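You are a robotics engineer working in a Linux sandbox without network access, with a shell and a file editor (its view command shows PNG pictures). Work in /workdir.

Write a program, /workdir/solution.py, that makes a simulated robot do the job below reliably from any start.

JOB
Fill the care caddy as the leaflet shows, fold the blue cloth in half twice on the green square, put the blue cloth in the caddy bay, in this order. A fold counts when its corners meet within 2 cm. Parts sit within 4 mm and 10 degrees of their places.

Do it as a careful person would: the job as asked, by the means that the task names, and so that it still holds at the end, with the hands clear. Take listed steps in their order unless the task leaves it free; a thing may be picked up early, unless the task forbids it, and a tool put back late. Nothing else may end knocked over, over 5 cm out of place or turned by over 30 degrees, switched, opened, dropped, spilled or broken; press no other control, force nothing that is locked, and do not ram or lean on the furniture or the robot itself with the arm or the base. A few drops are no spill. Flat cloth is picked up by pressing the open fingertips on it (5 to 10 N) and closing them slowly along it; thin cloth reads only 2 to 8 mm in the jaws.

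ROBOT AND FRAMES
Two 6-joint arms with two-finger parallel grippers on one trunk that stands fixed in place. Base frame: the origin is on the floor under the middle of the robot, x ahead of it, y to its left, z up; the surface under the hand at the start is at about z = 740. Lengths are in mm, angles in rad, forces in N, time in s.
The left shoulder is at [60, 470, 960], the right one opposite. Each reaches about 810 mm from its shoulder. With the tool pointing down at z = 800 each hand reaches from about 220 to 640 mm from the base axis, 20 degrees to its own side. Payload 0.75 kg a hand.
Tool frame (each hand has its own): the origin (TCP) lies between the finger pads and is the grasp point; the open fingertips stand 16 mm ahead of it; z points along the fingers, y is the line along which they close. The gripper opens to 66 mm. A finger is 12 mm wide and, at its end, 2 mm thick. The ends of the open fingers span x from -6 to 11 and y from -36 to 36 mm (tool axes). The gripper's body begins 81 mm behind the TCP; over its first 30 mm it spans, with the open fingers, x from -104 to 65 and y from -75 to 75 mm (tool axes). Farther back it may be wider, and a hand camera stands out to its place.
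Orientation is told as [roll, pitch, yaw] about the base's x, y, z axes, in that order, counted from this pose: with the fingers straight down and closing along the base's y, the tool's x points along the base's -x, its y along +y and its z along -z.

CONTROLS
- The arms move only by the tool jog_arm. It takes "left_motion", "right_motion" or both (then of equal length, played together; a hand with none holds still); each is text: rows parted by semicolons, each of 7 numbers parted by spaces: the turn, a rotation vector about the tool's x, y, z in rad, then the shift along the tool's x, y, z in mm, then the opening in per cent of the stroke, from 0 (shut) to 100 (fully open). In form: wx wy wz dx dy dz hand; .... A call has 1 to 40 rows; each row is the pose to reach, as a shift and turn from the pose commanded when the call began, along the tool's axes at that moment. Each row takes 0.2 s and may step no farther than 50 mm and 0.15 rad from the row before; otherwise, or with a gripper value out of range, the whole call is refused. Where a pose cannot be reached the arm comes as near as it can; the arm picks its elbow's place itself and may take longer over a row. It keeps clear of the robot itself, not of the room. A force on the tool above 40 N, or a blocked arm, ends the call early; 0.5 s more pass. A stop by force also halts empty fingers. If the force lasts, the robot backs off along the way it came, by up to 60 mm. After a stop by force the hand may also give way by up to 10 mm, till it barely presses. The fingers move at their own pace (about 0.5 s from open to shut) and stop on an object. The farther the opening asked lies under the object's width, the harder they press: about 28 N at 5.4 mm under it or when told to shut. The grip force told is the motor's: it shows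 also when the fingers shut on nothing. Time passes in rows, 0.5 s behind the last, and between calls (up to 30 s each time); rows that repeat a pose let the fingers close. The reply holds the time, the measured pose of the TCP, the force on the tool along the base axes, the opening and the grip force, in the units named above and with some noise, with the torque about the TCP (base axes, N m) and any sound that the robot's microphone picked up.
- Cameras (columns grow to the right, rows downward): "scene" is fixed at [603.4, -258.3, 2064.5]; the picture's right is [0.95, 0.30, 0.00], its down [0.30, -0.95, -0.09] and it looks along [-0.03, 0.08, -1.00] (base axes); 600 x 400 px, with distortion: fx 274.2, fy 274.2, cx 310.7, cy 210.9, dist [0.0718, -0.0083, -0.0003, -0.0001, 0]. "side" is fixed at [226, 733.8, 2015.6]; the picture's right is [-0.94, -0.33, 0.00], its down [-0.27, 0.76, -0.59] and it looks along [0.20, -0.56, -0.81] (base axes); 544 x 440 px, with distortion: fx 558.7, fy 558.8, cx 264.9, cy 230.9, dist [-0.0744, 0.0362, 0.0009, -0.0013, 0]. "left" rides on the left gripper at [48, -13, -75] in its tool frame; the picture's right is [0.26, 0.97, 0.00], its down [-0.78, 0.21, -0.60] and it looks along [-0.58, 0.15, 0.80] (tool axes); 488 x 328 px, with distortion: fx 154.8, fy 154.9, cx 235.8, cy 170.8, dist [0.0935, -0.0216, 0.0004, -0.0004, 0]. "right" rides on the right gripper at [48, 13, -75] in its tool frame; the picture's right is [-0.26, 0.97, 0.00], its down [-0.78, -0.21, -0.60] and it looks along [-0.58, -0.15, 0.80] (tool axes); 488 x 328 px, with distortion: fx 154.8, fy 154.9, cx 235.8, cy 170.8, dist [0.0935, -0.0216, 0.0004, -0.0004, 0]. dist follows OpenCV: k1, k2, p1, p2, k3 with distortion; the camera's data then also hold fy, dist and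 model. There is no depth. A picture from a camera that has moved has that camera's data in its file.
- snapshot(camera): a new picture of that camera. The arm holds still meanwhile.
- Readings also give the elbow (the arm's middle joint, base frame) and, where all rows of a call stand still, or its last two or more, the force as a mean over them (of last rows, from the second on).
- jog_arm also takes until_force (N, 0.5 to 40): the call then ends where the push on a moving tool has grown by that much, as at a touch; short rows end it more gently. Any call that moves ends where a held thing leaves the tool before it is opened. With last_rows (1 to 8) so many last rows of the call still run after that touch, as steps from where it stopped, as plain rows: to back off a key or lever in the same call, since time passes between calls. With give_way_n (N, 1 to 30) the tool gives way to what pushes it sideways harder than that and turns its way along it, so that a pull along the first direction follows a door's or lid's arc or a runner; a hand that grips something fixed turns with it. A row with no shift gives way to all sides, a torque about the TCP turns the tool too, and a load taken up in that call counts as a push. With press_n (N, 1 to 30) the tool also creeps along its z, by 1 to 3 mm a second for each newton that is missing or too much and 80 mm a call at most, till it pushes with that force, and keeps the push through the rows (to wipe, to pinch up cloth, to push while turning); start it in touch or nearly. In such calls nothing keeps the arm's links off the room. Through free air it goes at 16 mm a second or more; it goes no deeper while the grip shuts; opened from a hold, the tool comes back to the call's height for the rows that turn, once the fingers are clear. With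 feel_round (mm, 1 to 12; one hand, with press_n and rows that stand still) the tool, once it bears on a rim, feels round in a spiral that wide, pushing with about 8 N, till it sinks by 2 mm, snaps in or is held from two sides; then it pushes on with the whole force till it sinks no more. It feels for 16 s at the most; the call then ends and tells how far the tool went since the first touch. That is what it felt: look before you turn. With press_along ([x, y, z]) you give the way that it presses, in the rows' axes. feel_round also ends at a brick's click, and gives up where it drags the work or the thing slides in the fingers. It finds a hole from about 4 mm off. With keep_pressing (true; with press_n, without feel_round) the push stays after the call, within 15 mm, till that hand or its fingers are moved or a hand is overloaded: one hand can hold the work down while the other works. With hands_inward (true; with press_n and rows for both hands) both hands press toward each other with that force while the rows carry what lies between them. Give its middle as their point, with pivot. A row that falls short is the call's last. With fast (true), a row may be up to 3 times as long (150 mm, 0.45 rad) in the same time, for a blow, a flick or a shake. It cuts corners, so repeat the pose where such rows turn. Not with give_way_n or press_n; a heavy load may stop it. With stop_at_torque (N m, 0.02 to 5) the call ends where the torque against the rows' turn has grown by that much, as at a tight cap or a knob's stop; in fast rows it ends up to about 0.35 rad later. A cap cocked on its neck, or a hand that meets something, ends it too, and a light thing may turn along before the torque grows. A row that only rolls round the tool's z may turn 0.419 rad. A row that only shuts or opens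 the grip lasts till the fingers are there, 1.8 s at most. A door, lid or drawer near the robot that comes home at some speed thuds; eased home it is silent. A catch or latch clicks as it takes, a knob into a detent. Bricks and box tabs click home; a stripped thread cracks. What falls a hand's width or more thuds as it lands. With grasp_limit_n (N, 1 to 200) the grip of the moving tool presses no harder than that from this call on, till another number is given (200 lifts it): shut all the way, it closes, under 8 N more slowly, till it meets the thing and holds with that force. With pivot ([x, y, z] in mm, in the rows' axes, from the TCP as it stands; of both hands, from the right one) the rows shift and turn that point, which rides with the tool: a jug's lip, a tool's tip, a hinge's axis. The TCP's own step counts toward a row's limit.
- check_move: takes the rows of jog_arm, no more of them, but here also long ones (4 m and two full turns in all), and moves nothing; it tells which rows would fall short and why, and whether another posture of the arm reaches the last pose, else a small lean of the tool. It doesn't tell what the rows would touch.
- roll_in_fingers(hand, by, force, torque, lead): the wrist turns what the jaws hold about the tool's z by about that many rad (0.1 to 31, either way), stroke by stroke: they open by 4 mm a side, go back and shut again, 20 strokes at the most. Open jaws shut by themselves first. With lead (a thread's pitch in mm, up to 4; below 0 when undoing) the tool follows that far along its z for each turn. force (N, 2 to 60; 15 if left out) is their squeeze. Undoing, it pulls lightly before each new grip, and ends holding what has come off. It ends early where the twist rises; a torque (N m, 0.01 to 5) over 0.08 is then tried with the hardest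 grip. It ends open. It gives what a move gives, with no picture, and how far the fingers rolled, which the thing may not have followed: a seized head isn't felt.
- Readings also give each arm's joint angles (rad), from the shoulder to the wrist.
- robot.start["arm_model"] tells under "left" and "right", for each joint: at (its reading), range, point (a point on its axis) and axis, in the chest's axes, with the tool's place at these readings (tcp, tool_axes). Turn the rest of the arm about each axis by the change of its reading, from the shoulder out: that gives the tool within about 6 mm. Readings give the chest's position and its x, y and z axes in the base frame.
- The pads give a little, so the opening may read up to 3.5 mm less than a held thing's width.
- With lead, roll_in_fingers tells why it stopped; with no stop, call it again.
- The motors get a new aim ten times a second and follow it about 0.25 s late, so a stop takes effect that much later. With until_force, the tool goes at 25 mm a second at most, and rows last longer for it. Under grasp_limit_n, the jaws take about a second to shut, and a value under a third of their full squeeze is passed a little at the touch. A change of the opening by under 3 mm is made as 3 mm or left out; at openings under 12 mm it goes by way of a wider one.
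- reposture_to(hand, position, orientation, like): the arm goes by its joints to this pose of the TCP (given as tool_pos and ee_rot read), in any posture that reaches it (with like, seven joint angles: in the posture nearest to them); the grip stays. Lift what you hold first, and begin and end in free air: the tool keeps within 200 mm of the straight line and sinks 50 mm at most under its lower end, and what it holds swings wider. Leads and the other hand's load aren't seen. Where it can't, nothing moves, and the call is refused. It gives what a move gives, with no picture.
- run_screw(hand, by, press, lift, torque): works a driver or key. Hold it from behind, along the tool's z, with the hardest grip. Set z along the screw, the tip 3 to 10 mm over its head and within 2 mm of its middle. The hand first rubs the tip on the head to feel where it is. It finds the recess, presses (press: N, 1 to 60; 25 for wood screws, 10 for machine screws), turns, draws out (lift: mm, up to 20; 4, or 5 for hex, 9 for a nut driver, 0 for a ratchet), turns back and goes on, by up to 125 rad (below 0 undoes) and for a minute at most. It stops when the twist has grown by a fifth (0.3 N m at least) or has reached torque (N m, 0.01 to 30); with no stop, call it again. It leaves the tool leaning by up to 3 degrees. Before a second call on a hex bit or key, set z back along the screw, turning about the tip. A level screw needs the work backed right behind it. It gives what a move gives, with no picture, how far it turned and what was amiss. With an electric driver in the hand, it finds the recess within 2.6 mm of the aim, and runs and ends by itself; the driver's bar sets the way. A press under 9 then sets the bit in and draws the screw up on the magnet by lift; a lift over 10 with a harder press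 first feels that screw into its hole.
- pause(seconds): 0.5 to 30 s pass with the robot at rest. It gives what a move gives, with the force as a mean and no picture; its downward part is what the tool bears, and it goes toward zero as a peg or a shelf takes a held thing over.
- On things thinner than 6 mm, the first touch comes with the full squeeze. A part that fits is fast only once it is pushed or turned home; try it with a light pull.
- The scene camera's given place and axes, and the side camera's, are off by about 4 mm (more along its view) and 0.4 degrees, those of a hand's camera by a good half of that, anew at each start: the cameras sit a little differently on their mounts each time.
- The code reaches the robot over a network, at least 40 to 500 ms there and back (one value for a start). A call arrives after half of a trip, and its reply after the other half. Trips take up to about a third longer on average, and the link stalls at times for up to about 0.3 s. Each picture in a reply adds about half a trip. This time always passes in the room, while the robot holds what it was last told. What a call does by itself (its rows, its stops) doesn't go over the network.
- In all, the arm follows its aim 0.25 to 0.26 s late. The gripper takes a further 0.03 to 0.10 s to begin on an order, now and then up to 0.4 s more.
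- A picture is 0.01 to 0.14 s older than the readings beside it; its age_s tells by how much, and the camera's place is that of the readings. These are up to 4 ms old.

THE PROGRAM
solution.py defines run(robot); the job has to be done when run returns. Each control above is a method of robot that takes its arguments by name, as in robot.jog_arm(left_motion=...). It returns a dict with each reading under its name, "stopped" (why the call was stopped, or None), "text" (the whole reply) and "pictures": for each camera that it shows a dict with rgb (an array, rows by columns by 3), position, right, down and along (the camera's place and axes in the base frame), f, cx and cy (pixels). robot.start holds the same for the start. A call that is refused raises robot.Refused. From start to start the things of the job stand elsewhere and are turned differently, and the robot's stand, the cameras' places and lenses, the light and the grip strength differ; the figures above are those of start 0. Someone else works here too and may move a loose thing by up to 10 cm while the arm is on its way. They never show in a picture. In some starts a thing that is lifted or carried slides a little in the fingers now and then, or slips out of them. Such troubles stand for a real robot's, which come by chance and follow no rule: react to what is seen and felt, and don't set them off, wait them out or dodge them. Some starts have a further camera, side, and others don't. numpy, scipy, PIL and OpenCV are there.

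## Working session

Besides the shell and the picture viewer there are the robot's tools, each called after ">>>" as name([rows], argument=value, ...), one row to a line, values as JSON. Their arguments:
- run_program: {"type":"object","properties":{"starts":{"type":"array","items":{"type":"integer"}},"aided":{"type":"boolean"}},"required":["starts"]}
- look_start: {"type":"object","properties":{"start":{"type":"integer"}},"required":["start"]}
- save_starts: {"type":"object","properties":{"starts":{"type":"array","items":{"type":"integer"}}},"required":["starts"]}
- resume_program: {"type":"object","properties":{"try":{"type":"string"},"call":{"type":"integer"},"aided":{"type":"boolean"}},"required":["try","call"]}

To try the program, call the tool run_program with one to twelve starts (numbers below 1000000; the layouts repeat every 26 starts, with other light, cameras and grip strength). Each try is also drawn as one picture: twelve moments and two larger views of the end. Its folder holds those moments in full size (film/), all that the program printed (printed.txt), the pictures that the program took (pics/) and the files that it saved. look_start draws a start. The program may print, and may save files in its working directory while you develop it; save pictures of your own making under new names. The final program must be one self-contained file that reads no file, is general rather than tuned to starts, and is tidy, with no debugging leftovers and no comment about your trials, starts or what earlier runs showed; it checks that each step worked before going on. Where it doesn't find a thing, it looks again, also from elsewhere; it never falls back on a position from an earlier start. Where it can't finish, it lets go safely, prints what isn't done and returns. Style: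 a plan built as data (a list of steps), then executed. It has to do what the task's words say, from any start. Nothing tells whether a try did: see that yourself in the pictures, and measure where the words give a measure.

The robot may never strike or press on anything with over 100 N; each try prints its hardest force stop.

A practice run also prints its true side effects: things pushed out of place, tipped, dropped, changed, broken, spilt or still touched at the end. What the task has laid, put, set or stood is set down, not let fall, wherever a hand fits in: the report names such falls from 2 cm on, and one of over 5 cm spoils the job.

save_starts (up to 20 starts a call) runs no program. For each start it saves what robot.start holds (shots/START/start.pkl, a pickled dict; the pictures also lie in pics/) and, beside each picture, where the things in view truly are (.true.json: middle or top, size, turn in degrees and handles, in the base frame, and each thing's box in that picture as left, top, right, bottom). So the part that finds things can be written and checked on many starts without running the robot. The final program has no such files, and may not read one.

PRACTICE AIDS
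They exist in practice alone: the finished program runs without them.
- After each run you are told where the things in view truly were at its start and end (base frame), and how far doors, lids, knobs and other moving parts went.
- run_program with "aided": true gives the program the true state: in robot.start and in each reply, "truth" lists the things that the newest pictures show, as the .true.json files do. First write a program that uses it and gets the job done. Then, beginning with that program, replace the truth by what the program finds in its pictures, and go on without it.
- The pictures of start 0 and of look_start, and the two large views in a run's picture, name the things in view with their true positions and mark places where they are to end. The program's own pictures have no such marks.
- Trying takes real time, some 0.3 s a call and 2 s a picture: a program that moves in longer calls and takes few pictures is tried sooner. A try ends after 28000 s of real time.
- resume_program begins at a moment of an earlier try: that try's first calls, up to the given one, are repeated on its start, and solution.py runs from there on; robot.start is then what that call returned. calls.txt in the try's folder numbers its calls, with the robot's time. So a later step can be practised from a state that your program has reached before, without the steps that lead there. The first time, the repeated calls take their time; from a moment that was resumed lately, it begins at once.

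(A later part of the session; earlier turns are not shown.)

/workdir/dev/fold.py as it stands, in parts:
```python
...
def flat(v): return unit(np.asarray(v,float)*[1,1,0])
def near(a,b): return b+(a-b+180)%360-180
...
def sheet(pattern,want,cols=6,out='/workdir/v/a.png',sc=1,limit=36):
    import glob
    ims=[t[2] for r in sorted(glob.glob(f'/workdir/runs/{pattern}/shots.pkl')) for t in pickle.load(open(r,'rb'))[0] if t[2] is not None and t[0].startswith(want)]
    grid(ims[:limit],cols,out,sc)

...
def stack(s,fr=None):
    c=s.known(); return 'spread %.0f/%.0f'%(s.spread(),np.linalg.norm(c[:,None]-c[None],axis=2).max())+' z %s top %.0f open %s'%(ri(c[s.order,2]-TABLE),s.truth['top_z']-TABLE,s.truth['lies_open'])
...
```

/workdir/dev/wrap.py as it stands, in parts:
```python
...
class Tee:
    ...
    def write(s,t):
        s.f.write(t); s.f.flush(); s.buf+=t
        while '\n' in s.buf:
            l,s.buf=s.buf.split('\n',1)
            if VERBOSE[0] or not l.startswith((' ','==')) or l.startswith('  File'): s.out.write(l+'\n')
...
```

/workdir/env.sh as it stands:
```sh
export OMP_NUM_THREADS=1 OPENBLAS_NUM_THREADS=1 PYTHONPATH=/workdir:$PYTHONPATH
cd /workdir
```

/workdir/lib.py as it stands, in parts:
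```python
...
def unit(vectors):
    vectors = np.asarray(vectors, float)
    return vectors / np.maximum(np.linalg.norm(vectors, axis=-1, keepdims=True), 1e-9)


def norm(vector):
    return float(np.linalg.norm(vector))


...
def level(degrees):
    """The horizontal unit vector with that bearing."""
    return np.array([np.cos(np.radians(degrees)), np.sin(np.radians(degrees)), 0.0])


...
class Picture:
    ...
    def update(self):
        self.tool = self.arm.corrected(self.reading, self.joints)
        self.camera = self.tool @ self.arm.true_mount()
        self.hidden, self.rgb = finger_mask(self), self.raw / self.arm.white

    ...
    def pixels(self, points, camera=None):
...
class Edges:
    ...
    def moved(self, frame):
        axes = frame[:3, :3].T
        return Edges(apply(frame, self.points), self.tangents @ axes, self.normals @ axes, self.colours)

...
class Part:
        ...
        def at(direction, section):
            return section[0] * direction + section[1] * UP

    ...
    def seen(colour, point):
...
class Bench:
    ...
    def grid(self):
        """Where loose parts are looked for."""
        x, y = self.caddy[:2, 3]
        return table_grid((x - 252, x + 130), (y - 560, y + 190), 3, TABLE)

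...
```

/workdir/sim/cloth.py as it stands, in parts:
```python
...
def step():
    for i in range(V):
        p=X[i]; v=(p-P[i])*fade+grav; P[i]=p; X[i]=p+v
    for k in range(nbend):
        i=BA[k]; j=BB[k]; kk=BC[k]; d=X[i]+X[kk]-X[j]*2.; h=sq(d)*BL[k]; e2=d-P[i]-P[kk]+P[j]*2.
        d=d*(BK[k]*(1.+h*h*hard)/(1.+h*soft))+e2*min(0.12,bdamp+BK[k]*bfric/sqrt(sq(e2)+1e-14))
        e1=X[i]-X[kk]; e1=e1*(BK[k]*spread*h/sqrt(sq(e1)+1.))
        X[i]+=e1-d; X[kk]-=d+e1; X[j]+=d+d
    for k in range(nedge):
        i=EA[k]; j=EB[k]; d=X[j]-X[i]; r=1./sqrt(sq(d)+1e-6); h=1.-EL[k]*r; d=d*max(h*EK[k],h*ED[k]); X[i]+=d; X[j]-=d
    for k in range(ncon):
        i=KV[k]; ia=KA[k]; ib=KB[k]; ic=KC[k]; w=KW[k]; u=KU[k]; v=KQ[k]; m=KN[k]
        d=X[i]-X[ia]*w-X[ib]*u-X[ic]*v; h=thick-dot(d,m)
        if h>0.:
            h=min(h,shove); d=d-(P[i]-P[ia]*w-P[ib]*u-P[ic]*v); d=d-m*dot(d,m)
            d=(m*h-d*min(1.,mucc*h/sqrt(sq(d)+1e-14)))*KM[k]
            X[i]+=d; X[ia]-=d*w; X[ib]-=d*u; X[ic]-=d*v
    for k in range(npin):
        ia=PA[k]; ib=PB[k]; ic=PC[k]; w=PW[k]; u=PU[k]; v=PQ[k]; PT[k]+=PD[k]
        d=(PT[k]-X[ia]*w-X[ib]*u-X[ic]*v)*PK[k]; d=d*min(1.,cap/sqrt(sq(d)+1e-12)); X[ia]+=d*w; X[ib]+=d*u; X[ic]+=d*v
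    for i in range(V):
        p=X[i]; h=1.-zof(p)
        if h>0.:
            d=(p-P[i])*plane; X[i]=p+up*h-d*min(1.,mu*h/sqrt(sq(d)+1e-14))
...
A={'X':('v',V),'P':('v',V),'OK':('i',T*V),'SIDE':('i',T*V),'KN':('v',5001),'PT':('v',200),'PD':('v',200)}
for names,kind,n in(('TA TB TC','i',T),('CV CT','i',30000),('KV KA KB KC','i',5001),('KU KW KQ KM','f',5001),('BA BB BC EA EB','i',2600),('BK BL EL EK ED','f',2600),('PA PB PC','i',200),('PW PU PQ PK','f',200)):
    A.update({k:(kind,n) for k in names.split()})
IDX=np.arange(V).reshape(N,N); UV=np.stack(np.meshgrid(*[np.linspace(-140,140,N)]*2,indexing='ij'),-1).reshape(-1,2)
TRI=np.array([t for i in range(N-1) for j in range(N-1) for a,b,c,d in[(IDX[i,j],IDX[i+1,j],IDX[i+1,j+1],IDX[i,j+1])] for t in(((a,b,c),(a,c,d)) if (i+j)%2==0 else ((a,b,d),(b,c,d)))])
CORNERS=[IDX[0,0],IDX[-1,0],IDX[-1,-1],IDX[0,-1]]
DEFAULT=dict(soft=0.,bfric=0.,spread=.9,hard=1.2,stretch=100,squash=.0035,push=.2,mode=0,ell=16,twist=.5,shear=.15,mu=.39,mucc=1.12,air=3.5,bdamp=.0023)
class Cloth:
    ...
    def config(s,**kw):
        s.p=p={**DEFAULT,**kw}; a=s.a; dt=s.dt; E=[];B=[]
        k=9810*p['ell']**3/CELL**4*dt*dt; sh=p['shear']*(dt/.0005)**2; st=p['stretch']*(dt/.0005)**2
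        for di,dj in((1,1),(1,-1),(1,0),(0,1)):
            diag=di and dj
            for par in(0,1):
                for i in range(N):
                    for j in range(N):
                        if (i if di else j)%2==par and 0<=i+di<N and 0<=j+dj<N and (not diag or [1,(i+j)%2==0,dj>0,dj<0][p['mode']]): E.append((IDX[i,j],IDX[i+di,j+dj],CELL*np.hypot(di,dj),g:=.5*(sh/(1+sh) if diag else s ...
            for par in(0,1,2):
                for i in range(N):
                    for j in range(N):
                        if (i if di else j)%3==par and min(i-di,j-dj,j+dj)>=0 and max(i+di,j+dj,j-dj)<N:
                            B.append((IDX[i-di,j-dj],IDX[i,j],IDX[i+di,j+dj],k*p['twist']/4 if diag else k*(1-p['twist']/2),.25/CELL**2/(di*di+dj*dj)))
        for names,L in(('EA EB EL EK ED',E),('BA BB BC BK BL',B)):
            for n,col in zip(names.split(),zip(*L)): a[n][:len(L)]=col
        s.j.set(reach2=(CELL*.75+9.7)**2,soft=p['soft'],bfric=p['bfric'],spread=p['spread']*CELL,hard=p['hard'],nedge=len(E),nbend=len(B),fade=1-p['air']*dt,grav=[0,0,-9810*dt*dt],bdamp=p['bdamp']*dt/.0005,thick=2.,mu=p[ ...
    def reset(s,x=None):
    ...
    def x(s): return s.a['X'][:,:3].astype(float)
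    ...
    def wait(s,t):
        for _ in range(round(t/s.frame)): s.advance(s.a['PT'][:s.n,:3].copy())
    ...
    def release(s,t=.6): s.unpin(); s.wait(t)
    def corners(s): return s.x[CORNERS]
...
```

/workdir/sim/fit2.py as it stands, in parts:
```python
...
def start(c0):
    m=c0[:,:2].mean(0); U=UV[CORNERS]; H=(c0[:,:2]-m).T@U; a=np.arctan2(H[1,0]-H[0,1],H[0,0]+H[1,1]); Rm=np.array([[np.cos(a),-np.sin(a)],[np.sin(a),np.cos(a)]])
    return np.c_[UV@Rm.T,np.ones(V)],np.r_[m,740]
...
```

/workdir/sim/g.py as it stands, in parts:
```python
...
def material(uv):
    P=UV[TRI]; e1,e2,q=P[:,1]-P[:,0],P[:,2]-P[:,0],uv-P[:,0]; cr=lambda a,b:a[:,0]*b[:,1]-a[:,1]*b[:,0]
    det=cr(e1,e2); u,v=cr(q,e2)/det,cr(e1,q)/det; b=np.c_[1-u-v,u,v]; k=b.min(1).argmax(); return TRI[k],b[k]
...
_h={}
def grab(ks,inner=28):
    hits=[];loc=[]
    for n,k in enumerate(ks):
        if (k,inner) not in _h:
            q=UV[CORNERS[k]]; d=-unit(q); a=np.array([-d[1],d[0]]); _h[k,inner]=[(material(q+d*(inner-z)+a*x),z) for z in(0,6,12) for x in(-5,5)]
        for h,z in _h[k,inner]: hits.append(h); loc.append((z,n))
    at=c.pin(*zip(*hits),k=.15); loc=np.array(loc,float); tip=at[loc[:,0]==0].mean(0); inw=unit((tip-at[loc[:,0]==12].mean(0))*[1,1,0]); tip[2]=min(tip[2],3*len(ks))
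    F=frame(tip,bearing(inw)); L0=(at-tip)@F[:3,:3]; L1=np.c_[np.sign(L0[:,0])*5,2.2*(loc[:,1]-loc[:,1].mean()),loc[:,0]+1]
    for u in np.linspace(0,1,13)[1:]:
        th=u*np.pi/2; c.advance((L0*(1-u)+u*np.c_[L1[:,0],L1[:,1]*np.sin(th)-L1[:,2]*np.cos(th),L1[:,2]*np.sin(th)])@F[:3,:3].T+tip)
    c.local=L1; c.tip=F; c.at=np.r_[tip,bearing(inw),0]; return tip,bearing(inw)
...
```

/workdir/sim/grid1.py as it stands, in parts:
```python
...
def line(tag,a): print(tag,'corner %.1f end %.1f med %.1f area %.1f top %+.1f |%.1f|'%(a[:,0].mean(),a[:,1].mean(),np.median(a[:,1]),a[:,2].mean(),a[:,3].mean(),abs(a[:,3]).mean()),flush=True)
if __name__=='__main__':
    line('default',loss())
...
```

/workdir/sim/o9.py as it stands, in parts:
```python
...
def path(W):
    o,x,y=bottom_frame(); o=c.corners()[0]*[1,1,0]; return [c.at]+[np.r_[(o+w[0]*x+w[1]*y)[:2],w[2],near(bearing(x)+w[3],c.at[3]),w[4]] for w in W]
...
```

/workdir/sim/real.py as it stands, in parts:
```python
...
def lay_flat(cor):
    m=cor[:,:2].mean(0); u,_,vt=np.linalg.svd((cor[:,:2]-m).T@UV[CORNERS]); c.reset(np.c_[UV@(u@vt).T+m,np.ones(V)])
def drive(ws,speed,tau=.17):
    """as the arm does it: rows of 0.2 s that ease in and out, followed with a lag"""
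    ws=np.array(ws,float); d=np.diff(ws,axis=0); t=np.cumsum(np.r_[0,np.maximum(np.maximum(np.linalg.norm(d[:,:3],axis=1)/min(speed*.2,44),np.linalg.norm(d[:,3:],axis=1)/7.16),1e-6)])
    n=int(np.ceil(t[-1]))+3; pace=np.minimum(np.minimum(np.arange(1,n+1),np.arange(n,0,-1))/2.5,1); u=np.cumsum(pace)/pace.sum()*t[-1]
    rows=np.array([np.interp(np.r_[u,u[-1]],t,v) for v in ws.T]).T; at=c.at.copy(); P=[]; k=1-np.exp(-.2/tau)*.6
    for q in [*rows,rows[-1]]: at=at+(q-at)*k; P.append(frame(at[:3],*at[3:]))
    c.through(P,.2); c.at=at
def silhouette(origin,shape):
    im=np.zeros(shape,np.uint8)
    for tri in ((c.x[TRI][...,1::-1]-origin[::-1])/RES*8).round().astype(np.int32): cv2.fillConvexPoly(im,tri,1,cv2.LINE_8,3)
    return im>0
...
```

>>> resume_program(try="054_start5", call=58, aided=true)

```text
start 5: the program ran to its end; ended at 202 s after 27 calls; force stops 0; side effects: none; picture: runs/066_start5/film.png
truly, at the start (base frame, mm): grease tub middle [310.0, 216.0, 764.0], turned 100.0 degrees; oil bottle middle [394.0, -87.0, 785.0], turned 147.0 degrees; red nozzle brush middle [308.0, -87.0, 793.0], turned -75.0 degrees; yellow nozzle brush middle [391.0, -194.0, 793.0], turned -64.0 degrees; purple nozzle brush middle [361.0, 33.0, 793.0], turned -57.0 degrees; grease tub lid middle [294.0, 75.0, 746.0], turned 90.0 degrees; oil bottle cap middle [338.0, -228.0, 749.0], turned 133.0 degrees; blue cloth middle [576.0, -182.0, 741.0], its own corners [[425.0, -46.0, 751.0], [438.0, -324.0, 741.0], [720.0, -314.0, 741.0], [704.0, -33.0, 743.0]], 100% lying open; green square top [577.0, -565.0, 740.0], turned 90.0 degrees; caddy bay top [512.0, 50.0, 744.0], turned 90.0 degrees; care caddy middle [512.0, 105.0, 750.0], turned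 -90.0 degrees
truly, at the end (base frame, mm): grease tub middle [310.0, 216.0, 764.0], turned 100.0 degrees; oil bottle middle [394.0, -87.0, 785.0], turned 147.0 degrees; red nozzle brush middle [308.0, -87.0, 793.0], turned -75.0 degrees; yellow nozzle brush middle [391.0, -194.0, 793.0], turned -64.0 degrees; purple nozzle brush middle [361.0, 33.0, 793.0], turned -57.0 degrees; grease tub lid middle [294.0, 75.0, 746.0], turned 90.0 degrees; oil bottle cap middle [338.0, -228.0, 749.0], turned 133.0 degrees; blue cloth middle [407.0, -505.0, 747.0], its own corners [[322.0, -359.0, 741.0], [347.0, -640.0, 741.0], [342.0, -619.0, 749.0], [346.0, -403.0, 743.0]], 47% lying open; green square top [577.0, -565.0, 740.0], turned 90.0 degrees; caddy bay top [512.0, 50.0, 744.0], turned 90.0 degrees; care caddy middle [512.0, 105.0, 750.0], turned -90.0 degrees; folded orange t-shirt middle [498.0, -1029.0, 749.0], turned -91.0 degrees; folded orange t-shirt middle [481.0, -1034.0, 769.0], turned -89.0 degrees
truly, parts that move: white spares box right front ear turns from 90 (shut) to 0 (open) degrees: -0 at the start, -0 to -0 on the way, -0 at the end
slack 27.568997298457152
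tip [16, -122, 76] A [20, 95, 3] B [-3, -120, 9] E [126, 128, 21] F [124, -144, 20] bottom [20, -32] 5 w282 778.0
calls 27 wall 95 cpu 1
```

```bash
cd /workdir && . ./env.sh && grep -h '^ ' runs/06[56]_start*/full.txt | cut -c1-130; python -c "
from dev.fold import *
sheet('06[56]_*','L',7,sc=.7)"
```

```text
  0 tip [189, 61, 44] A [183, 70, 61] B [283, -142, 1] E [196, 94, 3] F [283, -142, 1] bottom [8, 8] -1 w282
  1 tip [122, -12, 47] A [115, -4, 64] B [283, -141, 1] E [197, 25, 4] F [283, -141, 1] bottom [8, 8] -1 w282
  2 tip [42, -88, 32] A [34, -79, 48] B [283, -142, 4] E [0, 141, 1] F [283, -142, 4] bottom [8, 8] -1 w282
  3 tip [98, -29, 120] A [90, -21, 136] B [283, -142, 2] E [77, 83, 1] F [283, -142, 2] bottom [8, 8] -1 w282
  4 tip [60, 61, 172] A [57, 71, 188] B [25, -94, 2] E [31, 133, 11] F [141, -148, 1] bottom [8, 8] -1 w282
  5 tip [-12, -12, 123] A [-14, 0, 139] B [24, -94, 3] E [32, 134, 9] F [141, -147, 5] bottom [8, 8] -1 w282
  6 tip [1, 62, 109] A [4, 73, 125] B [23, -94, 3] E [33, 135, 7] F [141, -146, 7] bottom [8, 8] -1 w282
  7 tip [58, 67, 129] A [63, 78, 146] B [23, -94, 3] E [33, 134, 8] F [141, -145, 6] bottom [8, 8] -2 w282
  8 tip [28, 116, 61] A [36, 125, 77] B [18, -95, 3] E [57, 112, 15] F [124, -142, 30] bottom [1, 14] 3 w282
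  9 tip [20, 121, 19] A [27, 133, 34] B [16, -90, 3] E [35, 134, 4] F [105, -143, 7] bottom [-2, 18] 3 w282
  0 tip [189, -61, 47] A [283, 127, 3] B [193, -57, 55] E [283, 127, 3] F [172, -140, 20] bottom [14, -14] -0 w282
  1 tip [120, 10, 47] A [283, 124, 3] B [125, 14, 57] E [283, 124, 3] F [100, -133, 24] bottom [15, -14] 0 w282
  2 tip [42, 87, 32] A [278, 101, 10] B [46, 91, 43] E [278, 101, 10] F [271, 87, 18] bottom [20, -13] 2 w281
  3 tip [-26, 28, 87] A [140, 176, 1] B [-24, 33, 98] E [182, 107, 15] F [34, -136, 7] bottom [18, -14] 2 w282
  4 tip [-6, -36, 123] A [50, 156, 1] B [-5, -32, 133] E [155, 123, 12] F [70, -137, 6] bottom [16, -14] 1 w282
  5 tip [-2, -109, 25] A [30, 141, 2] B [-5, -105, 35] E [140, 121, 1] F [87, -135, 6] bottom [15, -25] 2 w281
  6 tip [125, -24, 168] A [19, 95, 3] B [124, -20, 177] E [141, 128, 1] F [93, -95, 109] bottom [22, -31] 6 w282
  7 tip [44, -106, 66] A [19, 95, 3] B [40, -102, 75] E [142, 129, 1] F [135, -145, 14] bottom [21, -32] 6 w281
  8 tip [16, -123, 17] A [20, 95, 3] B [12, -120, 26] E [124, 130, 4] F [123, -144, 21] bottom [20, -32] 5 w282
```

View /workdir/v/a.png

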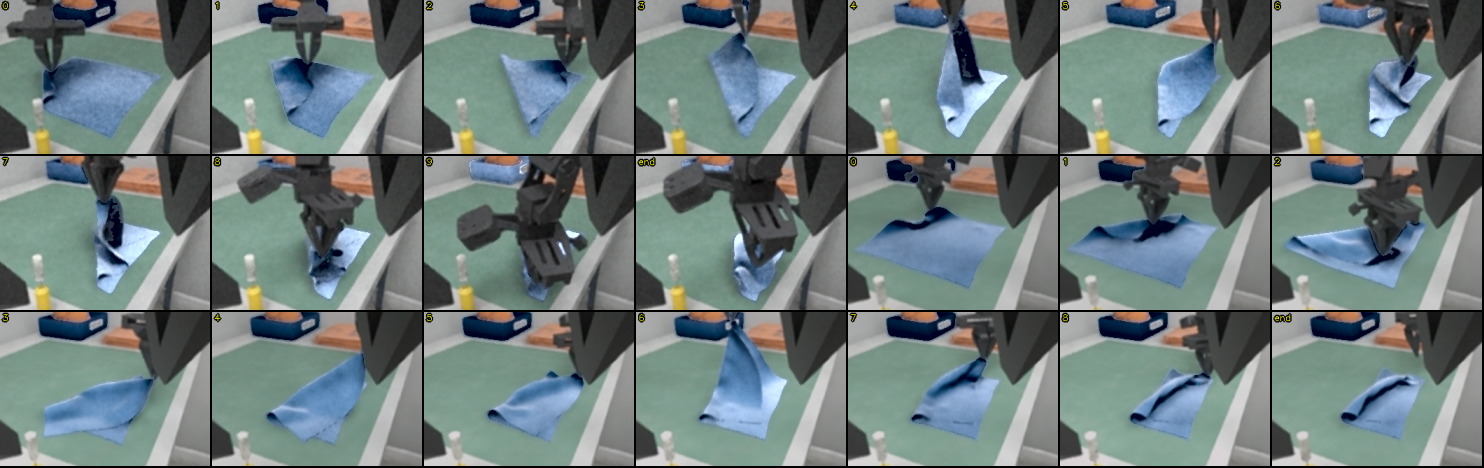

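```bash
cd /workdir && . ./env.sh && python - <<'E'
s=open('sim/cloth.py').read()
s=s.replace('''    for k in range(nedge):
''','''    for k in range(nflap):
        i=FA[k]; j=FB[k]; ia=FC[k]; ib=FD[k]; d=X[i]+X[j]-X[ia]-X[ib]; e2=d-P[i]-P[j]+P[ia]+P[ib]
        d=d*(FK[k]*(1.+sq(d)*fhard))+e2*min(0.2,bdamp+FK[k]*bfric/sqrt(sq(e2)+1e-14))
        X[i]-=d; X[j]-=d; X[ia]+=d; X[ib]+=d
    for k in range(nedge):
''')
s=s.replace("('BA BB BC EA EB','i',2600),('BK BL EL EK ED','f',2600)","('BA BB BC EA EB FA FB FC FD','i',2600),('BK BL EL EK ED FK','f',2600)")
s=s.replace("DEFAULT=dict(","DEFAULT=dict(flap=0.,fhard=0.,thick=2.,")
s=s.replace('''        for names,L in(('EA EB EL EK ED',E),('BA BB BC BK BL',B)):''','''        F=[]; tri=TRI
        if p['mode']>1:
            I=IDX if p['mode']==2 else IDX[:,::-1]
            tri=np.array([t for i in range(N-1) for j in range(N-1) for t in((I[i,j],I[i+1,j],I[i+1,j+1]),(I[i,j],I[i+1,j+1],I[i,j+1]))])
            if p['flap']:
                kf=9810*p['flap']**3/CELL**4*dt*dt; B=B if p['ell'] else []
                for pi,pj in((0,0),(1,1),(0,1),(1,0)):
                    for i in range(pi,N-1,2):
                        for j in range(pj,N-1,2):
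                            F.append((I[i,j],I[i+1,j+1],I[i+1,j],I[i,j+1],kf*8*p['twist']))
                            if i: F.append((I[i,j],I[i,j+1],I[i-1,j],I[i+1,j+1],kf))
                            if j: F.append((I[i,j],I[i+1,j],I[i,j-1],I[i+1,j+1],kf))
        if p['mode']!=getattr(s,'mode',None):
            s.mode=p['mode']; a['TA'][:],a['TB'][:],a['TC'][:]=tri.T; ij=np.stack(np.divmod(np.arange(V),N),1); a['OK'][:]=(np.abs(ij[tri][:,:,None]-ij[None,None]).sum(3).min(1)>1).ravel()
        for names,L in(('EA EB EL EK ED',E),('BA BB BC BK BL',B),('FA FB FC FD FK',F)):''')
s=s.replace("nedge=len(E),","nflap=len(F),fhard=p['fhard']/CELL**2,nedge=len(E),").replace("thick=2.,mu=","thick=p['thick'],mu=")
open('sim/cloth.py','w').write(s)
E
cat > sim/slow.py <<'E'
"""slow-motion records seen by the left camera"""
from sim.real import *
import os
def load(run,flat):
    shots,data=pickle.load(open(f'/workdir/runs/{run}/shots.pkl','rb')); k=0; st=[]
    if isinstance(flat,str): flat=[d for d in pickle.load(open(f'/workdir/runs/{flat}/shots.pkl','rb'))[1] if d[0]=='flat'][0][1]
    for d in data:
        if d[0]=='see':
            tag,p,im,cor,topz=shots[k]; k+=1
            if tag[0]!='L': continue
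            m=flat.mean(0); box=p.pixels(m+np.array([[x,y,z] for x in(-190,170) for y in(-200,200) for z in(0,150)])); lo=box.min(0).clip(0).astype(int); hi=box.max(0).astype(int)
            rgb=p.rgb[lo[1]:hi[1],lo[0]:hi[0]].astype(np.float32); blue=(rgb[...,2]-rgb[...,1])>.08*rgb.sum(2)/1.5; ok=blue|(rgb.mean(2)>.35)
            d=('see',cor,tag,topz-TABLE,(p,lo,blue,ok,im))
        st.append(d)
    return dict(run=run,flat=flat,steps=st)
def mask(p,lo,shape):
    im=np.zeros(shape,np.uint8)
    for tri in ((p.pixels(c.x+[0,0,TABLE])-lo)[TRI]*8).round().astype(np.int32): cv2.fillConvexPoly(im,tri,1,cv2.LINE_8,3)
    return im>0
def shaded(p,target,half=230,size=(300,220)):
    z=unit(target-p.eye); x=unit(np.cross(z,UP)); y=np.cross(z,x); q=(c.x+[0,0,TABLE]-p.eye)@np.array([x,y,z]).T; D=norm(target-p.eye)
    uv=((q[:,:2]/q[:,2:]*D*size[0]/2/half+np.array(size)/2)*16).astype(np.int32); im=np.full((size[1],size[0],3),(130,150,120),np.uint8)
    P=c.x[TRI]; n=unit(np.cross(P[:,1]-P[:,0],P[:,2]-P[:,0]))
    for k in np.argsort(-q[TRI,2].mean(1)-P[:,:,2].mean(1)*-3): cv2.fillConvexPoly(im,uv[TRI[k]],(np.array((235,160,90) if n[k]@z<0 else (90,170,245))*(.35+.65*abs(n[k]@[.3,.2,.93]))).tolist(),cv2.LINE_8,4)
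    return im
def play(ep,ims=None):
    lay_flat(ep['flat']); out=[]; low=np.array([0,0,TABLE]); S=ep['steps']
    for n,d in enumerate(S):
        if d[0]=='take':
            k=np.argmin(np.linalg.norm(ep['flat'][:,:2]-(d[1]-34*d[2])[:2],axis=1)); grab([k],np.clip(norm(S[n+2][1][k]-S[n+1][3])+7,18,30))
        elif d[0]=='go':
            ws=d[1].copy(); ws[:,2]-=TABLE; ws[:,3]+=near(ws[0,3],c.at[3])-ws[0,3]; ws[-1,:3]=d[3]-low; ws[0]=c.at; drive(ws,d[2]); c.wait(.3)
        elif d[0]=='free': c.release(.5)
        elif d[0]=='see':
            p,lo,blue,ok,im=d[4]; m=mask(p,lo,blue.shape); near_=cv2.dilate(m.astype(np.uint8),np.ones((25,25)))>0
            out.append((np.linalg.norm(c.corners()-(d[1]-low),axis=1).mean(),((m^blue)&ok&near_).sum()/30))
            if ims is not None: ims+=[im,shaded(p,np.r_[ep['flat'].mean(0)[:2]+[-40,20],TABLE+40])]
    return np.nan_to_num(out,nan=200)
if not os.path.exists('/workdir/sim/slow.pkl'): pickle.dump([load(*a) for a in(('064_start5','054_start5'),('065_start7','054_start7'),('066_start5','054_start5'))],open('/workdir/sim/slow.pkl','wb'))
SLOW=pickle.load(open('/workdir/sim/slow.pkl','rb'))
def slow_loss(**p):
    c.config(**p); return np.array([play(ep).mean(0) for ep in SLOW])
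E
cat > sim/grid2.py <<'E'
from sim.slow import *
import itertools,time
mode=int(sys.argv[1])
def line(t,a): print('%.1f'%(a[:,0].mean()+a[:,1].mean()),t,a.round(1).tolist(),flush=True)
t=time.time(); line('default',slow_loss()); print(time.time()-t,file=sys.stderr)
for sq,flap,tw in itertools.product((.003,.02,.15,3),(7,10,13,16),(.15,.5)): line(f'm{mode} sq{sq} flap{flap} tw{tw}',slow_loss(mode=mode,squash=sq,shear=max(sq,.3),push=max(sq,.3),ell=0,flap=flap,twist=tw))
E
python -c "import sim.slow" 2>&1 | tail -n 5; export DT=.001; (python -m sim.grid2 2 > sim/g2.log 2>&1 &) ; timeout 560 python -m sim.grid2 3 > sim/g3.log 2>&1; sleep 3; cat sim/g[23].log | sort -n | head -n 14; grep default sim/g2.log
```

```text
2.06050443649292
2.1088263988494873
47.8 m2 sq0.02 flap13 tw0.15 [[22.3, 23.7], [25.6, 24.4], [21.4, 26.1]]
48.8 default [[18.3, 21.2], [24.9, 29.0], [26.4, 26.7]]
48.8 default [[18.3, 21.2], [24.9, 29.0], [26.4, 26.7]]
49.0 m2 sq0.003 flap13 tw0.15 [[31.6, 24.7], [23.8, 18.5], [22.6, 25.8]]
49.1 m2 sq0.02 flap10 tw0.5 [[22.9, 22.3], [28.0, 22.8], [26.9, 24.3]]
49.3 m3 sq0.003 flap16 tw0.15 [[17.3, 20.5], [26.2, 28.4], [26.6, 28.9]]
49.5 m2 sq0.003 flap16 tw0.15 [[30.5, 24.9], [23.1, 17.8], [25.7, 26.4]]
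49.6 m2 sq0.003 flap16 tw0.5 [[29.3, 25.2], [22.5, 20.8], [25.2, 26.0]]
49.8 m2 sq0.003 flap13 tw0.5 [[30.9, 25.1], [22.8, 18.1], [25.8, 26.8]]
50.4 m2 sq0.02 flap13 tw0.5 [[23.1, 23.5], [24.8, 28.6], [25.2, 26.0]]
50.5 m2 sq0.02 flap16 tw0.15 [[27.3, 22.4], [23.7, 26.5], [25.8, 25.9]]
50.6 m2 sq0.003 flap10 tw0.15 [[37.7, 23.8], [26.1, 16.9], [20.9, 26.4]]
48.8 default [[18.3, 21.2], [24.9, 29.0], [26.4, 26.7]]
```

```bash
cd /workdir && . ./env.sh && cat > t.py <<'E'
from sim.slow import *
c.config(mode=2,squash=.02,shear=.3,push=.3,ell=0,flap=13,twist=.15); ims=[]
for ep in SLOW[:2]: print(play(ep,ims).round().T.astype(int).tolist())
ims=ims[:2]+ims[4:12]+ims[18:20]+ims[22:34]
grid(ims,8,sc=.62)
E
python t.py
```

```text
[[13, 14, 16, 20, 23, 23, 28, 26, 28, 30], [17, 19, 12, 19, 25, 38, 22, 40, 21, 25]]
[[12, 12, 13, 13, 33, 35, 34, 33, 32, 33, 30], [14, 15, 16, 23, 43, 28, 27, 33, 25, 19, 25]]
```

View /workdir/v/a.png

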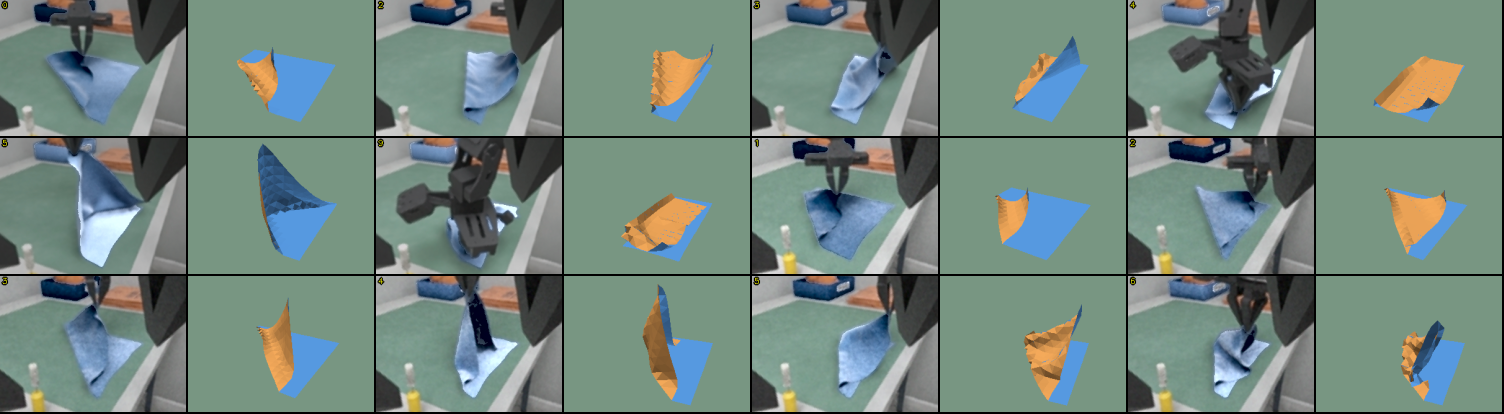

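```bash
cd /workdir && . ./env.sh && python - <<'E'
s=open('sim/slow.py').read()
s=s.replace("""    lay_flat(ep['flat']); out=[]; low""","""    seen=[d for d in ep['steps'] if d[0]=='see'][0][1]; moved=np.sort(np.linalg.norm(seen-ep['flat'],axis=1)); same=np.linalg.norm(seen-ep['flat'],axis=1)<=moved[2]
    k=np.nonzero(~same)[0][0]; start=seen.copy(); start[k]=seen[(k+1)%4]+seen[(k+3)%4]-seen[(k+2)%4]
    lay_flat(start); out=[]; low""")
s=s.replace("grab([k],np.clip(norm(S[n+2][1][k]-S[n+1][3])+7,18,30))","grab([k],np.clip(norm(S[n+2][1][k]-S[n+1][3])+DEEP[0],10,40))").replace("def play(","DEEP=[3]\ndef play(")
open('sim/slow.py','w').write(s)
E
cat > t.py <<'E'
from sim.slow import *
for deep in(0,5,10):
    DEEP[0]=deep
    for p in({},dict(mode=2,squash=.02,shear=.3,push=.3,ell=0,flap=13,twist=.15)):
        c.config(**p); print(deep,[play(ep).round().T.astype(int).tolist()[0] for ep in SLOW])
E
python t.py
```

```text
0 [[4, 7, 10, 16, 17, 19, 34, 34, 34, 25], [4, 4, 6, 9, 25, 26, 26, 24, 22, 24, 24], [5, 6, 12, 12, 13, 9, 24, 23, 21, 24]]
0 [[4, 10, 14, 19, 18, 17, 28, 27, 28, 23], [5, 4, 6, 5, 27, 29, 29, 29, 28, 29, 31], [6, 6, 8, 11, 13, 10, 25, 24, 22, 25]]
5 [[5, 6, 9, 14, 16, 19, 35, 35, 38, 35], [5, 5, 6, 10, 26, 27, 28, 29, 27, 28, 27], [6, 6, 12, 12, 13, 11, 23, 23, 22, 25]]
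5 [[5, 10, 13, 17, 17, 18, 17, 15, 17, 19], [5, 5, 6, 6, 27, 28, 30, 29, 25, 26, 24], [7, 7, 8, 11, 12, 12, 24, 24, 23, 26]]
10 [[6, 7, 8, 12, 15, 19, 33, 34, 36, 27], [6, 6, 7, 12, 30, 31, 31, 31, 29, 30, 29], [7, 7, 13, 13, 13, 13, 23, 23, 23, 25]]
10 [[6, 9, 12, 16, 16, 18, 27, 25, 30, 29], [6, 6, 8, 7, 29, 31, 30, 28, 26, 26, 24], [7, 7, 8, 11, 13, 12, 24, 24, 23, 25]]
```

```bash
cd /workdir && . ./env.sh && cat > t.py <<'E'
from sim.slow import *
import sim.slow as S
def trace(ep):
    log=[]; old=S.mask
    def m(*a): log.append(c.corners()); return old(*a)
    S.mask=m; play(ep); S.mask=old
    for k,(a,d) in enumerate(zip(log,[d for d in ep['steps'] if d[0]=='see'])): print(k,(a-d[1]+[0,0,TABLE]).round().astype(int).tolist())
c.config(mode=2,squash=.02,shear=.3,push=.3,ell=0,flap=13,twist=.15)
for ep in SLOW: trace(ep)
E
python t.py
```

```text
0 [[4, -1, 0], [1, 0, 0], [-2, 0, 0], [3, -9, 7]]
1 [[3, -1, 0], [1, 0, 0], [18, 17, 8], [4, -9, 6]]
2 [[4, -1, 0], [-2, 0, 0], [31, 19, 0], [2, -9, 5]]
3 [[3, 0, 0], [-3, 1, 0], [53, -9, 0], [-3, -10, 5]]
4 [[15, -6, 0], [0, -5, 0], [35, -11, 0], [-8, -11, 4]]
5 [[12, -7, 0], [0, -4, 0], [21, -20, -27], [-7, -10, 6]]
6 [[1, -7, 0], [-1, -4, 0], [15, -57, 9], [-4, -11, 6]]
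7 [[1, -7, 0], [0, -4, 0], [22, -38, -15], [-7, -10, 5]]
8 [[3, -7, 0], [0, -4, 0], [18, -54, -15], [-9, -9, 6]]
9 [[14, -8, 0], [-1, -4, 0], [25, -61, 2], [-12, -7, 6]]
0 [[2, -1, 0], [1, 1, 0], [-2, 1, 0], [6, -9, 7]]
1 [[2, -1, 0], [1, 1, 0], [-2, 1, 0], [7, -8, 8]]
2 [[1, -3, 0], [1, -1, 0], [-1, 3, -3], [7, -9, 8]]
3 [[1, -3, 0], [1, -1, 0], [-2, 3, -1], [7, -8, 7]]
4 [[-25, -2, 0], [3, 1, 0], [71, -26, 1], [4, -10, 7]]
5 [[-25, -2, 0], [4, 1, 0], [73, -33, 0], [2, -11, 8]]
6 [[-25, -2, 0], [4, 0, 0], [71, -32, 0], [-5, -10, 7]]
7 [[-24, -2, 0], [4, 0, 0], [66, -29, 0], [-6, -9, 5]]
8 [[-7, -9, 0], [2, -7, 0], [68, -28, 0], [-8, -9, 8]]
9 [[-4, -12, 0], [5, -10, 0], [67, -31, 0], [-10, -7, 8]]
10 [[-5, -11, 0], [5, -10, 0], [64, -34, 0], [37, -13, 4]]
0 [[5, -4, 0], [-5, -2, 0], [-3, -4, 5], [2, 5, -2]]
1 [[5, -4, 0], [-5, -2, 0], [-4, -4, 4], [2, 5, -2]]
2 [[5, -4, 0], [-5, -2, -8], [-3, -4, 3], [2, 3, -8]]
3 [[5, -4, 0], [-9, -2, -1], [-2, -5, 2], [19, 12, 0]]
4 [[4, -3, 0], [-7, -1, 0], [-1, -5, 3], [15, 28, 0]]
5 [[3, 3, 0], [-5, 4, 0], [5, -2, 4], [-13, 16, -1]]
6 [[6, 9, 0], [-19, 9, 0], [3, -3, 4], [-8, 34, 0]]
7 [[5, 10, 0], [-18, 9, 0], [4, -4, 5], [-8, 37, 0]]
8 [[5, 10, 0], [-16, 10, 0], [6, -2, 5], [-12, 36, 0]]
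9 [[5, 10, 0], [-16, 10, 0], [2, -16, -6], [-13, 35, 0]]
```

```bash
cd /workdir && . ./env.sh && python - <<'E'
s=open('sim/g.py').read()
s=s.replace("def grab(ks,inner=28):","def grab(ks,inner=28,side=0):").replace("(k,inner) not in","(k,inner,side) not in").replace("_h[k,inner]=[(material(q+d*(inner-z)+a*x),z)","_h[k,inner,side]=[(material((q+d*(inner-z)+a*(x+side)).clip(-140,140)),z)").replace("in _h[k,inner]:","in _h[k,inner,side]:")
s=s.replace("inw=unit((tip-at[loc[:,0]==12].mean(0))*[1,1,0]); tip[2]=min","inw=unit((tip-at[loc[:,0]==12].mean(0))*[1,1,0]); tip[2]=min")
open('sim/g.py','w').write(s)
s=open('sim/slow.py').read()
s=s.replace("grab([k],np.clip(norm(S[n+2][1][k]-S[n+1][3])+DEEP[0],10,40))","h=S[n+2][1][k]-S[n+1][3]; b=S[n+1][1][-1,3]; side=-h@level(b+90); grab([k],round(np.clip(np.hypot(h[2],h@level(b))+DEEP[0],13,40)),round(side*.7))")
open('sim/slow.py','w').write(s)
E
cat > sim/fit4.py <<'E'
from sim.slow import *
from sim.cma import cma
name=sys.argv[1]; mode=int(name[1])
BASE=dict(shear=(.02,1.5),squash=(.004,1.2),push=(.1,1.2),mu=(.4,.3),mucc=(.9,.4),air=(2.5,.6),bdamp=(.002,.8),bfric=(.15,1),twist=(.3,.8),thick=(2.2,.2))
if name[0]=='f': BASE.update(flap=(13,.25),fhard=(.2,1.2)); FIX=dict(mode=mode,ell=0)
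else: BASE.update(ell=(14,.25),spread=(.3,1),hard=(.4,1),soft=(.3,1)); FIX=dict(mode=mode)
def params(z): p={k:float('%.3g'%(v*np.exp(s*x))) for (k,(v,s)),x in zip(BASE.items(),z)}; p['twist']=min(p['twist'],1.8); return {**p,**FIX}
def f(z): a=slow_loss(**params(z)); return a[:,0].mean()+.6*a[:,1].mean()+.05*z@z
def report(m,best): print(params(best),slow_loss(**params(best)).round(1).tolist(),flush=True); pickle.dump((params(m),params(best)),open(f'sim/fit4{name}.pkl','wb'))
if __name__=='__main__': cma(f,np.zeros(len(BASE)),1,int(sys.argv[2]),lam=14,show=6,pool=False,report=report)
E
python t.py | sed -n '1p;11p;22p'; export DT=.00125; (timeout 570 python -m sim.fit4 l0 24 > sim/l0.log 2>&1 &) ; timeout 570 python -m sim.fit4 f2 24 > sim/f2.log 2>&1; tail -n 2 sim/l0.log sim/f2.log
```

```text
0 [[2, -2, 0], [-1, 0, 0], [-4, -2, 0], [2, -3, 4]]
0 [[-1, -3, 0], [1, -1, 0], [-2, 2, 0], [2, -2, 4]]
0 [[5, -5, 0], [-4, -2, 0], [-2, -1, 7], [2, 5, -2]]
==> sim/l0.log <==
it 18 best 23.9 median 26.5 sigma 0.80 t 442
{'shear': 0.237, 'squash': 0.00041, 'push': 0.0505, 'mu': 0.303, 'mucc': 0.64, 'air': 1.09, 'bdamp': 0.00156, 'bfric': 0.273, 'twist': 0.252, 'thick': 2.2, 'ell': 16.3, 'spread': 6.17, 'hard': 0.416, 'soft': 0.697, 'mode': 0} [[12.6, 23.0], [7.4, 17.5], [15.3, 14.9]]

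==> sim/f2.log <==
it 18 best 24.5 median 26.6 sigma 0.63 t 449
{'shear': 0.1, 'squash': 0.118, 'push': 0.0266, 'mu': 0.51, 'mucc': 0.325, 'air': 4.27, 'bdamp': 0.00191, 'bfric': 0.552, 'twist': 0.117, 'thick': 2.88, 'flap': 10.7, 'fhard': 0.00633, 'mode': 2, 'ell': 0} [[15.8, 20.6], [12.1, 14.2], [12.3, 12.8]]
```

```bash
cd /workdir && . ./env.sh && cat > t.py <<'E'
from sim.slow import *
E=pickle.load(open('sim/epall.pkl','rb'))+SLOW
for ep in E[9::2]+SLOW:
    S=ep['steps']; n=[k for k,d in enumerate(S) if d[0]=='take'][0]; d=S[n]; inw=d[2]; ac=np.cross(UP,inw); k=np.argmin(np.linalg.norm(ep['flat'][:,:2]-(d[1]-34*inw)[:2],axis=1))
    q=d[1]-ep['flat'][k]; m=[j for j in range(n,len(S)) if S[j][0]=='see'][0]; g=S[m-1]; h=S[m][1][k]-g[3]; b=g[1][-1,3]; sh=(S[m][1]-ep['flat'])[(k+2)%4]
    print(ep['run'],'tip in %.0f ac %.0f w %.1f'%(q@inw,q@ac,d[3]),'flap along %.0f across %.0f up %.0f'%(h@level(b),h@level(b+90),h[2]),'C moved %.0f %.0f'%(sh@inw,sh@ac))
E
python t.py
```

```text
048_start1 tip in 26 ac 0 w 1.8 flap along 1 across -6 up 14 C moved -10 -10
048_start24 tip in 25 ac 2 w 1.9 flap along 2 across 7 up 9 C moved -13 -7
048_start31 tip in 27 ac 1 w 1.9 flap along -1 across -3 up 14 C moved -11 -21
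048_start5 tip in 28 ac 2 w 1.9 flap along 0 across -14 up 16 C moved -5 -13
048_start8 tip in 30 ac -1 w 1.9 flap along 0 across 4 up 9 C moved -7 -16
052_start18 tip in 26 ac 1 w 2.0 flap along -1 across -8 up 15 C moved -5 -10
052_start44 tip in 24 ac 4 w 3.6 flap along -1 across -4 up 21 C moved -12 -14
052_start7 tip in 27 ac -0 w 2.5 flap along -0 across -3 up 11 C moved -6 -4
053_start18 tip in 24 ac 2 w 1.8 flap along -1 across -6 up 13 C moved -7 -6
053_start5 tip in 26 ac 1 w 1.9 flap along -0 across -12 up 14 C moved -8 -13
053_start8 tip in 27 ac 0 w 2.3 flap along -1 across 5 up 9 C moved -3 -5
054_start27 tip in 26 ac 1 w 2.5 flap along 1 across -0 up 12 C moved -11 -14
054_start34 tip in 30 ac 0 w 1.9 flap along 1 across 12 up 14 C moved -9 -15
054_start5 tip in 26 ac 2 w 1.9 flap along -1 across -7 up 14 C moved -9 -12
054_start7 tip in 28 ac -1 w 2.2 flap along -1 across -0 up 11 C moved -6 -4
054_start85 tip in 29 ac -1 w 2.0 flap along 1 across 11 up 13 C moved 0 -23
065_start7 tip in 28 ac -0 w 1.9 flap along 0 across -11 up 17 C moved -10 -0
064_start5 tip in 28 ac 0 w 1.9 flap along 0 across -10 up 13 C moved -11 -1
065_start7 tip in 28 ac -0 w 1.9 flap along 0 across -11 up 17 C moved -10 -0
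066_start5 tip in 24 ac -1 w 1.9 flap along -1 across -5 up 8 C moved -18 -0
```

```bash
cd /workdir && . ./env.sh && cat > sim/fast.py <<'E'
"""first folds of the real runs, replayed"""
from sim.slow import *
def first(ep):
    st=[]
    for d in ep['steps']:
        st.append(d)
        if d[0]=='see' and d[4] is not None and any(q[0]=='free' for q in st): break
    return {**ep,'steps':st}
FAST=[first(e) for e in pickle.load(open('/workdir/sim/epall.pkl','rb'))]
def gaps(k,A):
    D,B,C=[(0,2,1),(3,1,2)][A==0] if A in(0,3) else None; y=unit((k[D]-k[C])*[1,1,0]); x=np.cross(y,UP); return np.array([(k[A]-k[D])@x,(k[A]-k[D])@y,(k[B]-k[C])@x,(k[B]-k[C])@y])
def fast(ep,ims=None):
    low=np.array([0,0,TABLE]); out=[]; took=False
    for d in ep['steps']:
        if d[0]=='take': lay_flat(ep['flat']-10*d[2]); grab([3],DEEP[0]+17); took=True
        elif not took: continue
        elif d[0]=='go':
            ws=d[1].copy(); ws[:,2]-=TABLE; ws[:,3]+=near(ws[0,3],c.at[3])-ws[0,3]; ws[-1,:3]=d[3]-low; ws[0]=c.at; drive(ws,d[2])
        elif d[0]=='free': c.release(.4)
        elif d[0]=='see':
            out.append(np.linalg.norm(c.corners()-(d[1]-low),axis=1).mean())
            if d[4] is not None:
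                o,blue,ok,im=d[4]; area=((silhouette(o,blue.shape)^blue)&ok).sum()*RES**2/800
                return np.nan_to_num(np.r_[np.mean(out),area,c.x[:,2].max(),d[3],gaps(c.corners(),3),gaps(d[1],3)],nan=200)
def summary(r):
    cc=lambda a,b:'%.0f±%.0f vs %.0f±%.0f r%.2f'%(np.median(a),a.std(),np.median(b),b.std(),np.corrcoef(a.clip(-50,50),b.clip(-50,50))[0,1])
    return 'corner %.1f area %.1f | top %s | Ax %s | Ay %s | Bx %s | By %s'%(r[:,0].mean(),r[:,1].mean(),cc(r[:,2],r[:,3]),*[cc(r[:,4+k],r[:,8+k]) for k in range(4)])
E
cat > t.py <<'E'
from sim.fast import *
for n in sys.argv[1:]:
    for p in ([{}] if n=='d' else pickle.load(open(f'sim/fit4{n}.pkl','rb'))):
        c.config(**p); print(n,summary(np.array([fast(e) for e in FAST])),flush=True)
E
export DT=.00125; (python t.py d l0 > t1.log 2>&1 &); python t.py f2 2>&1 | tail -n 5; sleep 14; tail -n 5 t1.log
```

```text
f2 corner 20.0 area 9.8 | top 20±6 vs 32±9 r-0.02 | Ax 12±10 vs 14±15 r0.06 | Ay -14±21 vs -6±10 r0.15 | Bx -0±36 vs -6±28 r-0.10 | By 5±20 vs 3±10 r0.04
f2 corner 22.0 area 10.2 | top 21±6 vs 32±9 r-0.18 | Ax 11±10 vs 14±15 r-0.01 | Ay -18±18 vs -6±10 r0.11 | Bx 17±42 vs -6±28 r-0.20 | By 3±20 vs 3±10 r0.08
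d corner 15.9 area 9.0 | top 18±6 vs 32±9 r-0.08 | Ax -8±13 vs 14±15 r0.39 | Ay 2±10 vs -6±10 r0.12 | Bx -12±15 vs -6±28 r0.04 | By 2±12 vs 3±10 r0.12
l0 corner 16.3 area 9.0 | top 22±1 vs 32±9 r-0.05 | Ax 2±17 vs 14±15 r0.18 | Ay 8±10 vs -6±10 r0.24 | Bx -13±16 vs -6±28 r-0.05 | By 8±15 vs 3±10 r0.35
l0 corner 16.3 area 9.1 | top 20±1 vs 32±9 r-0.01 | Ax 3±16 vs 14±15 r0.13 | Ay 10±9 vs -6±10 r0.22 | Bx -17±17 vs -6±28 r0.01 | By 10±16 vs 3±10 r0.37
```

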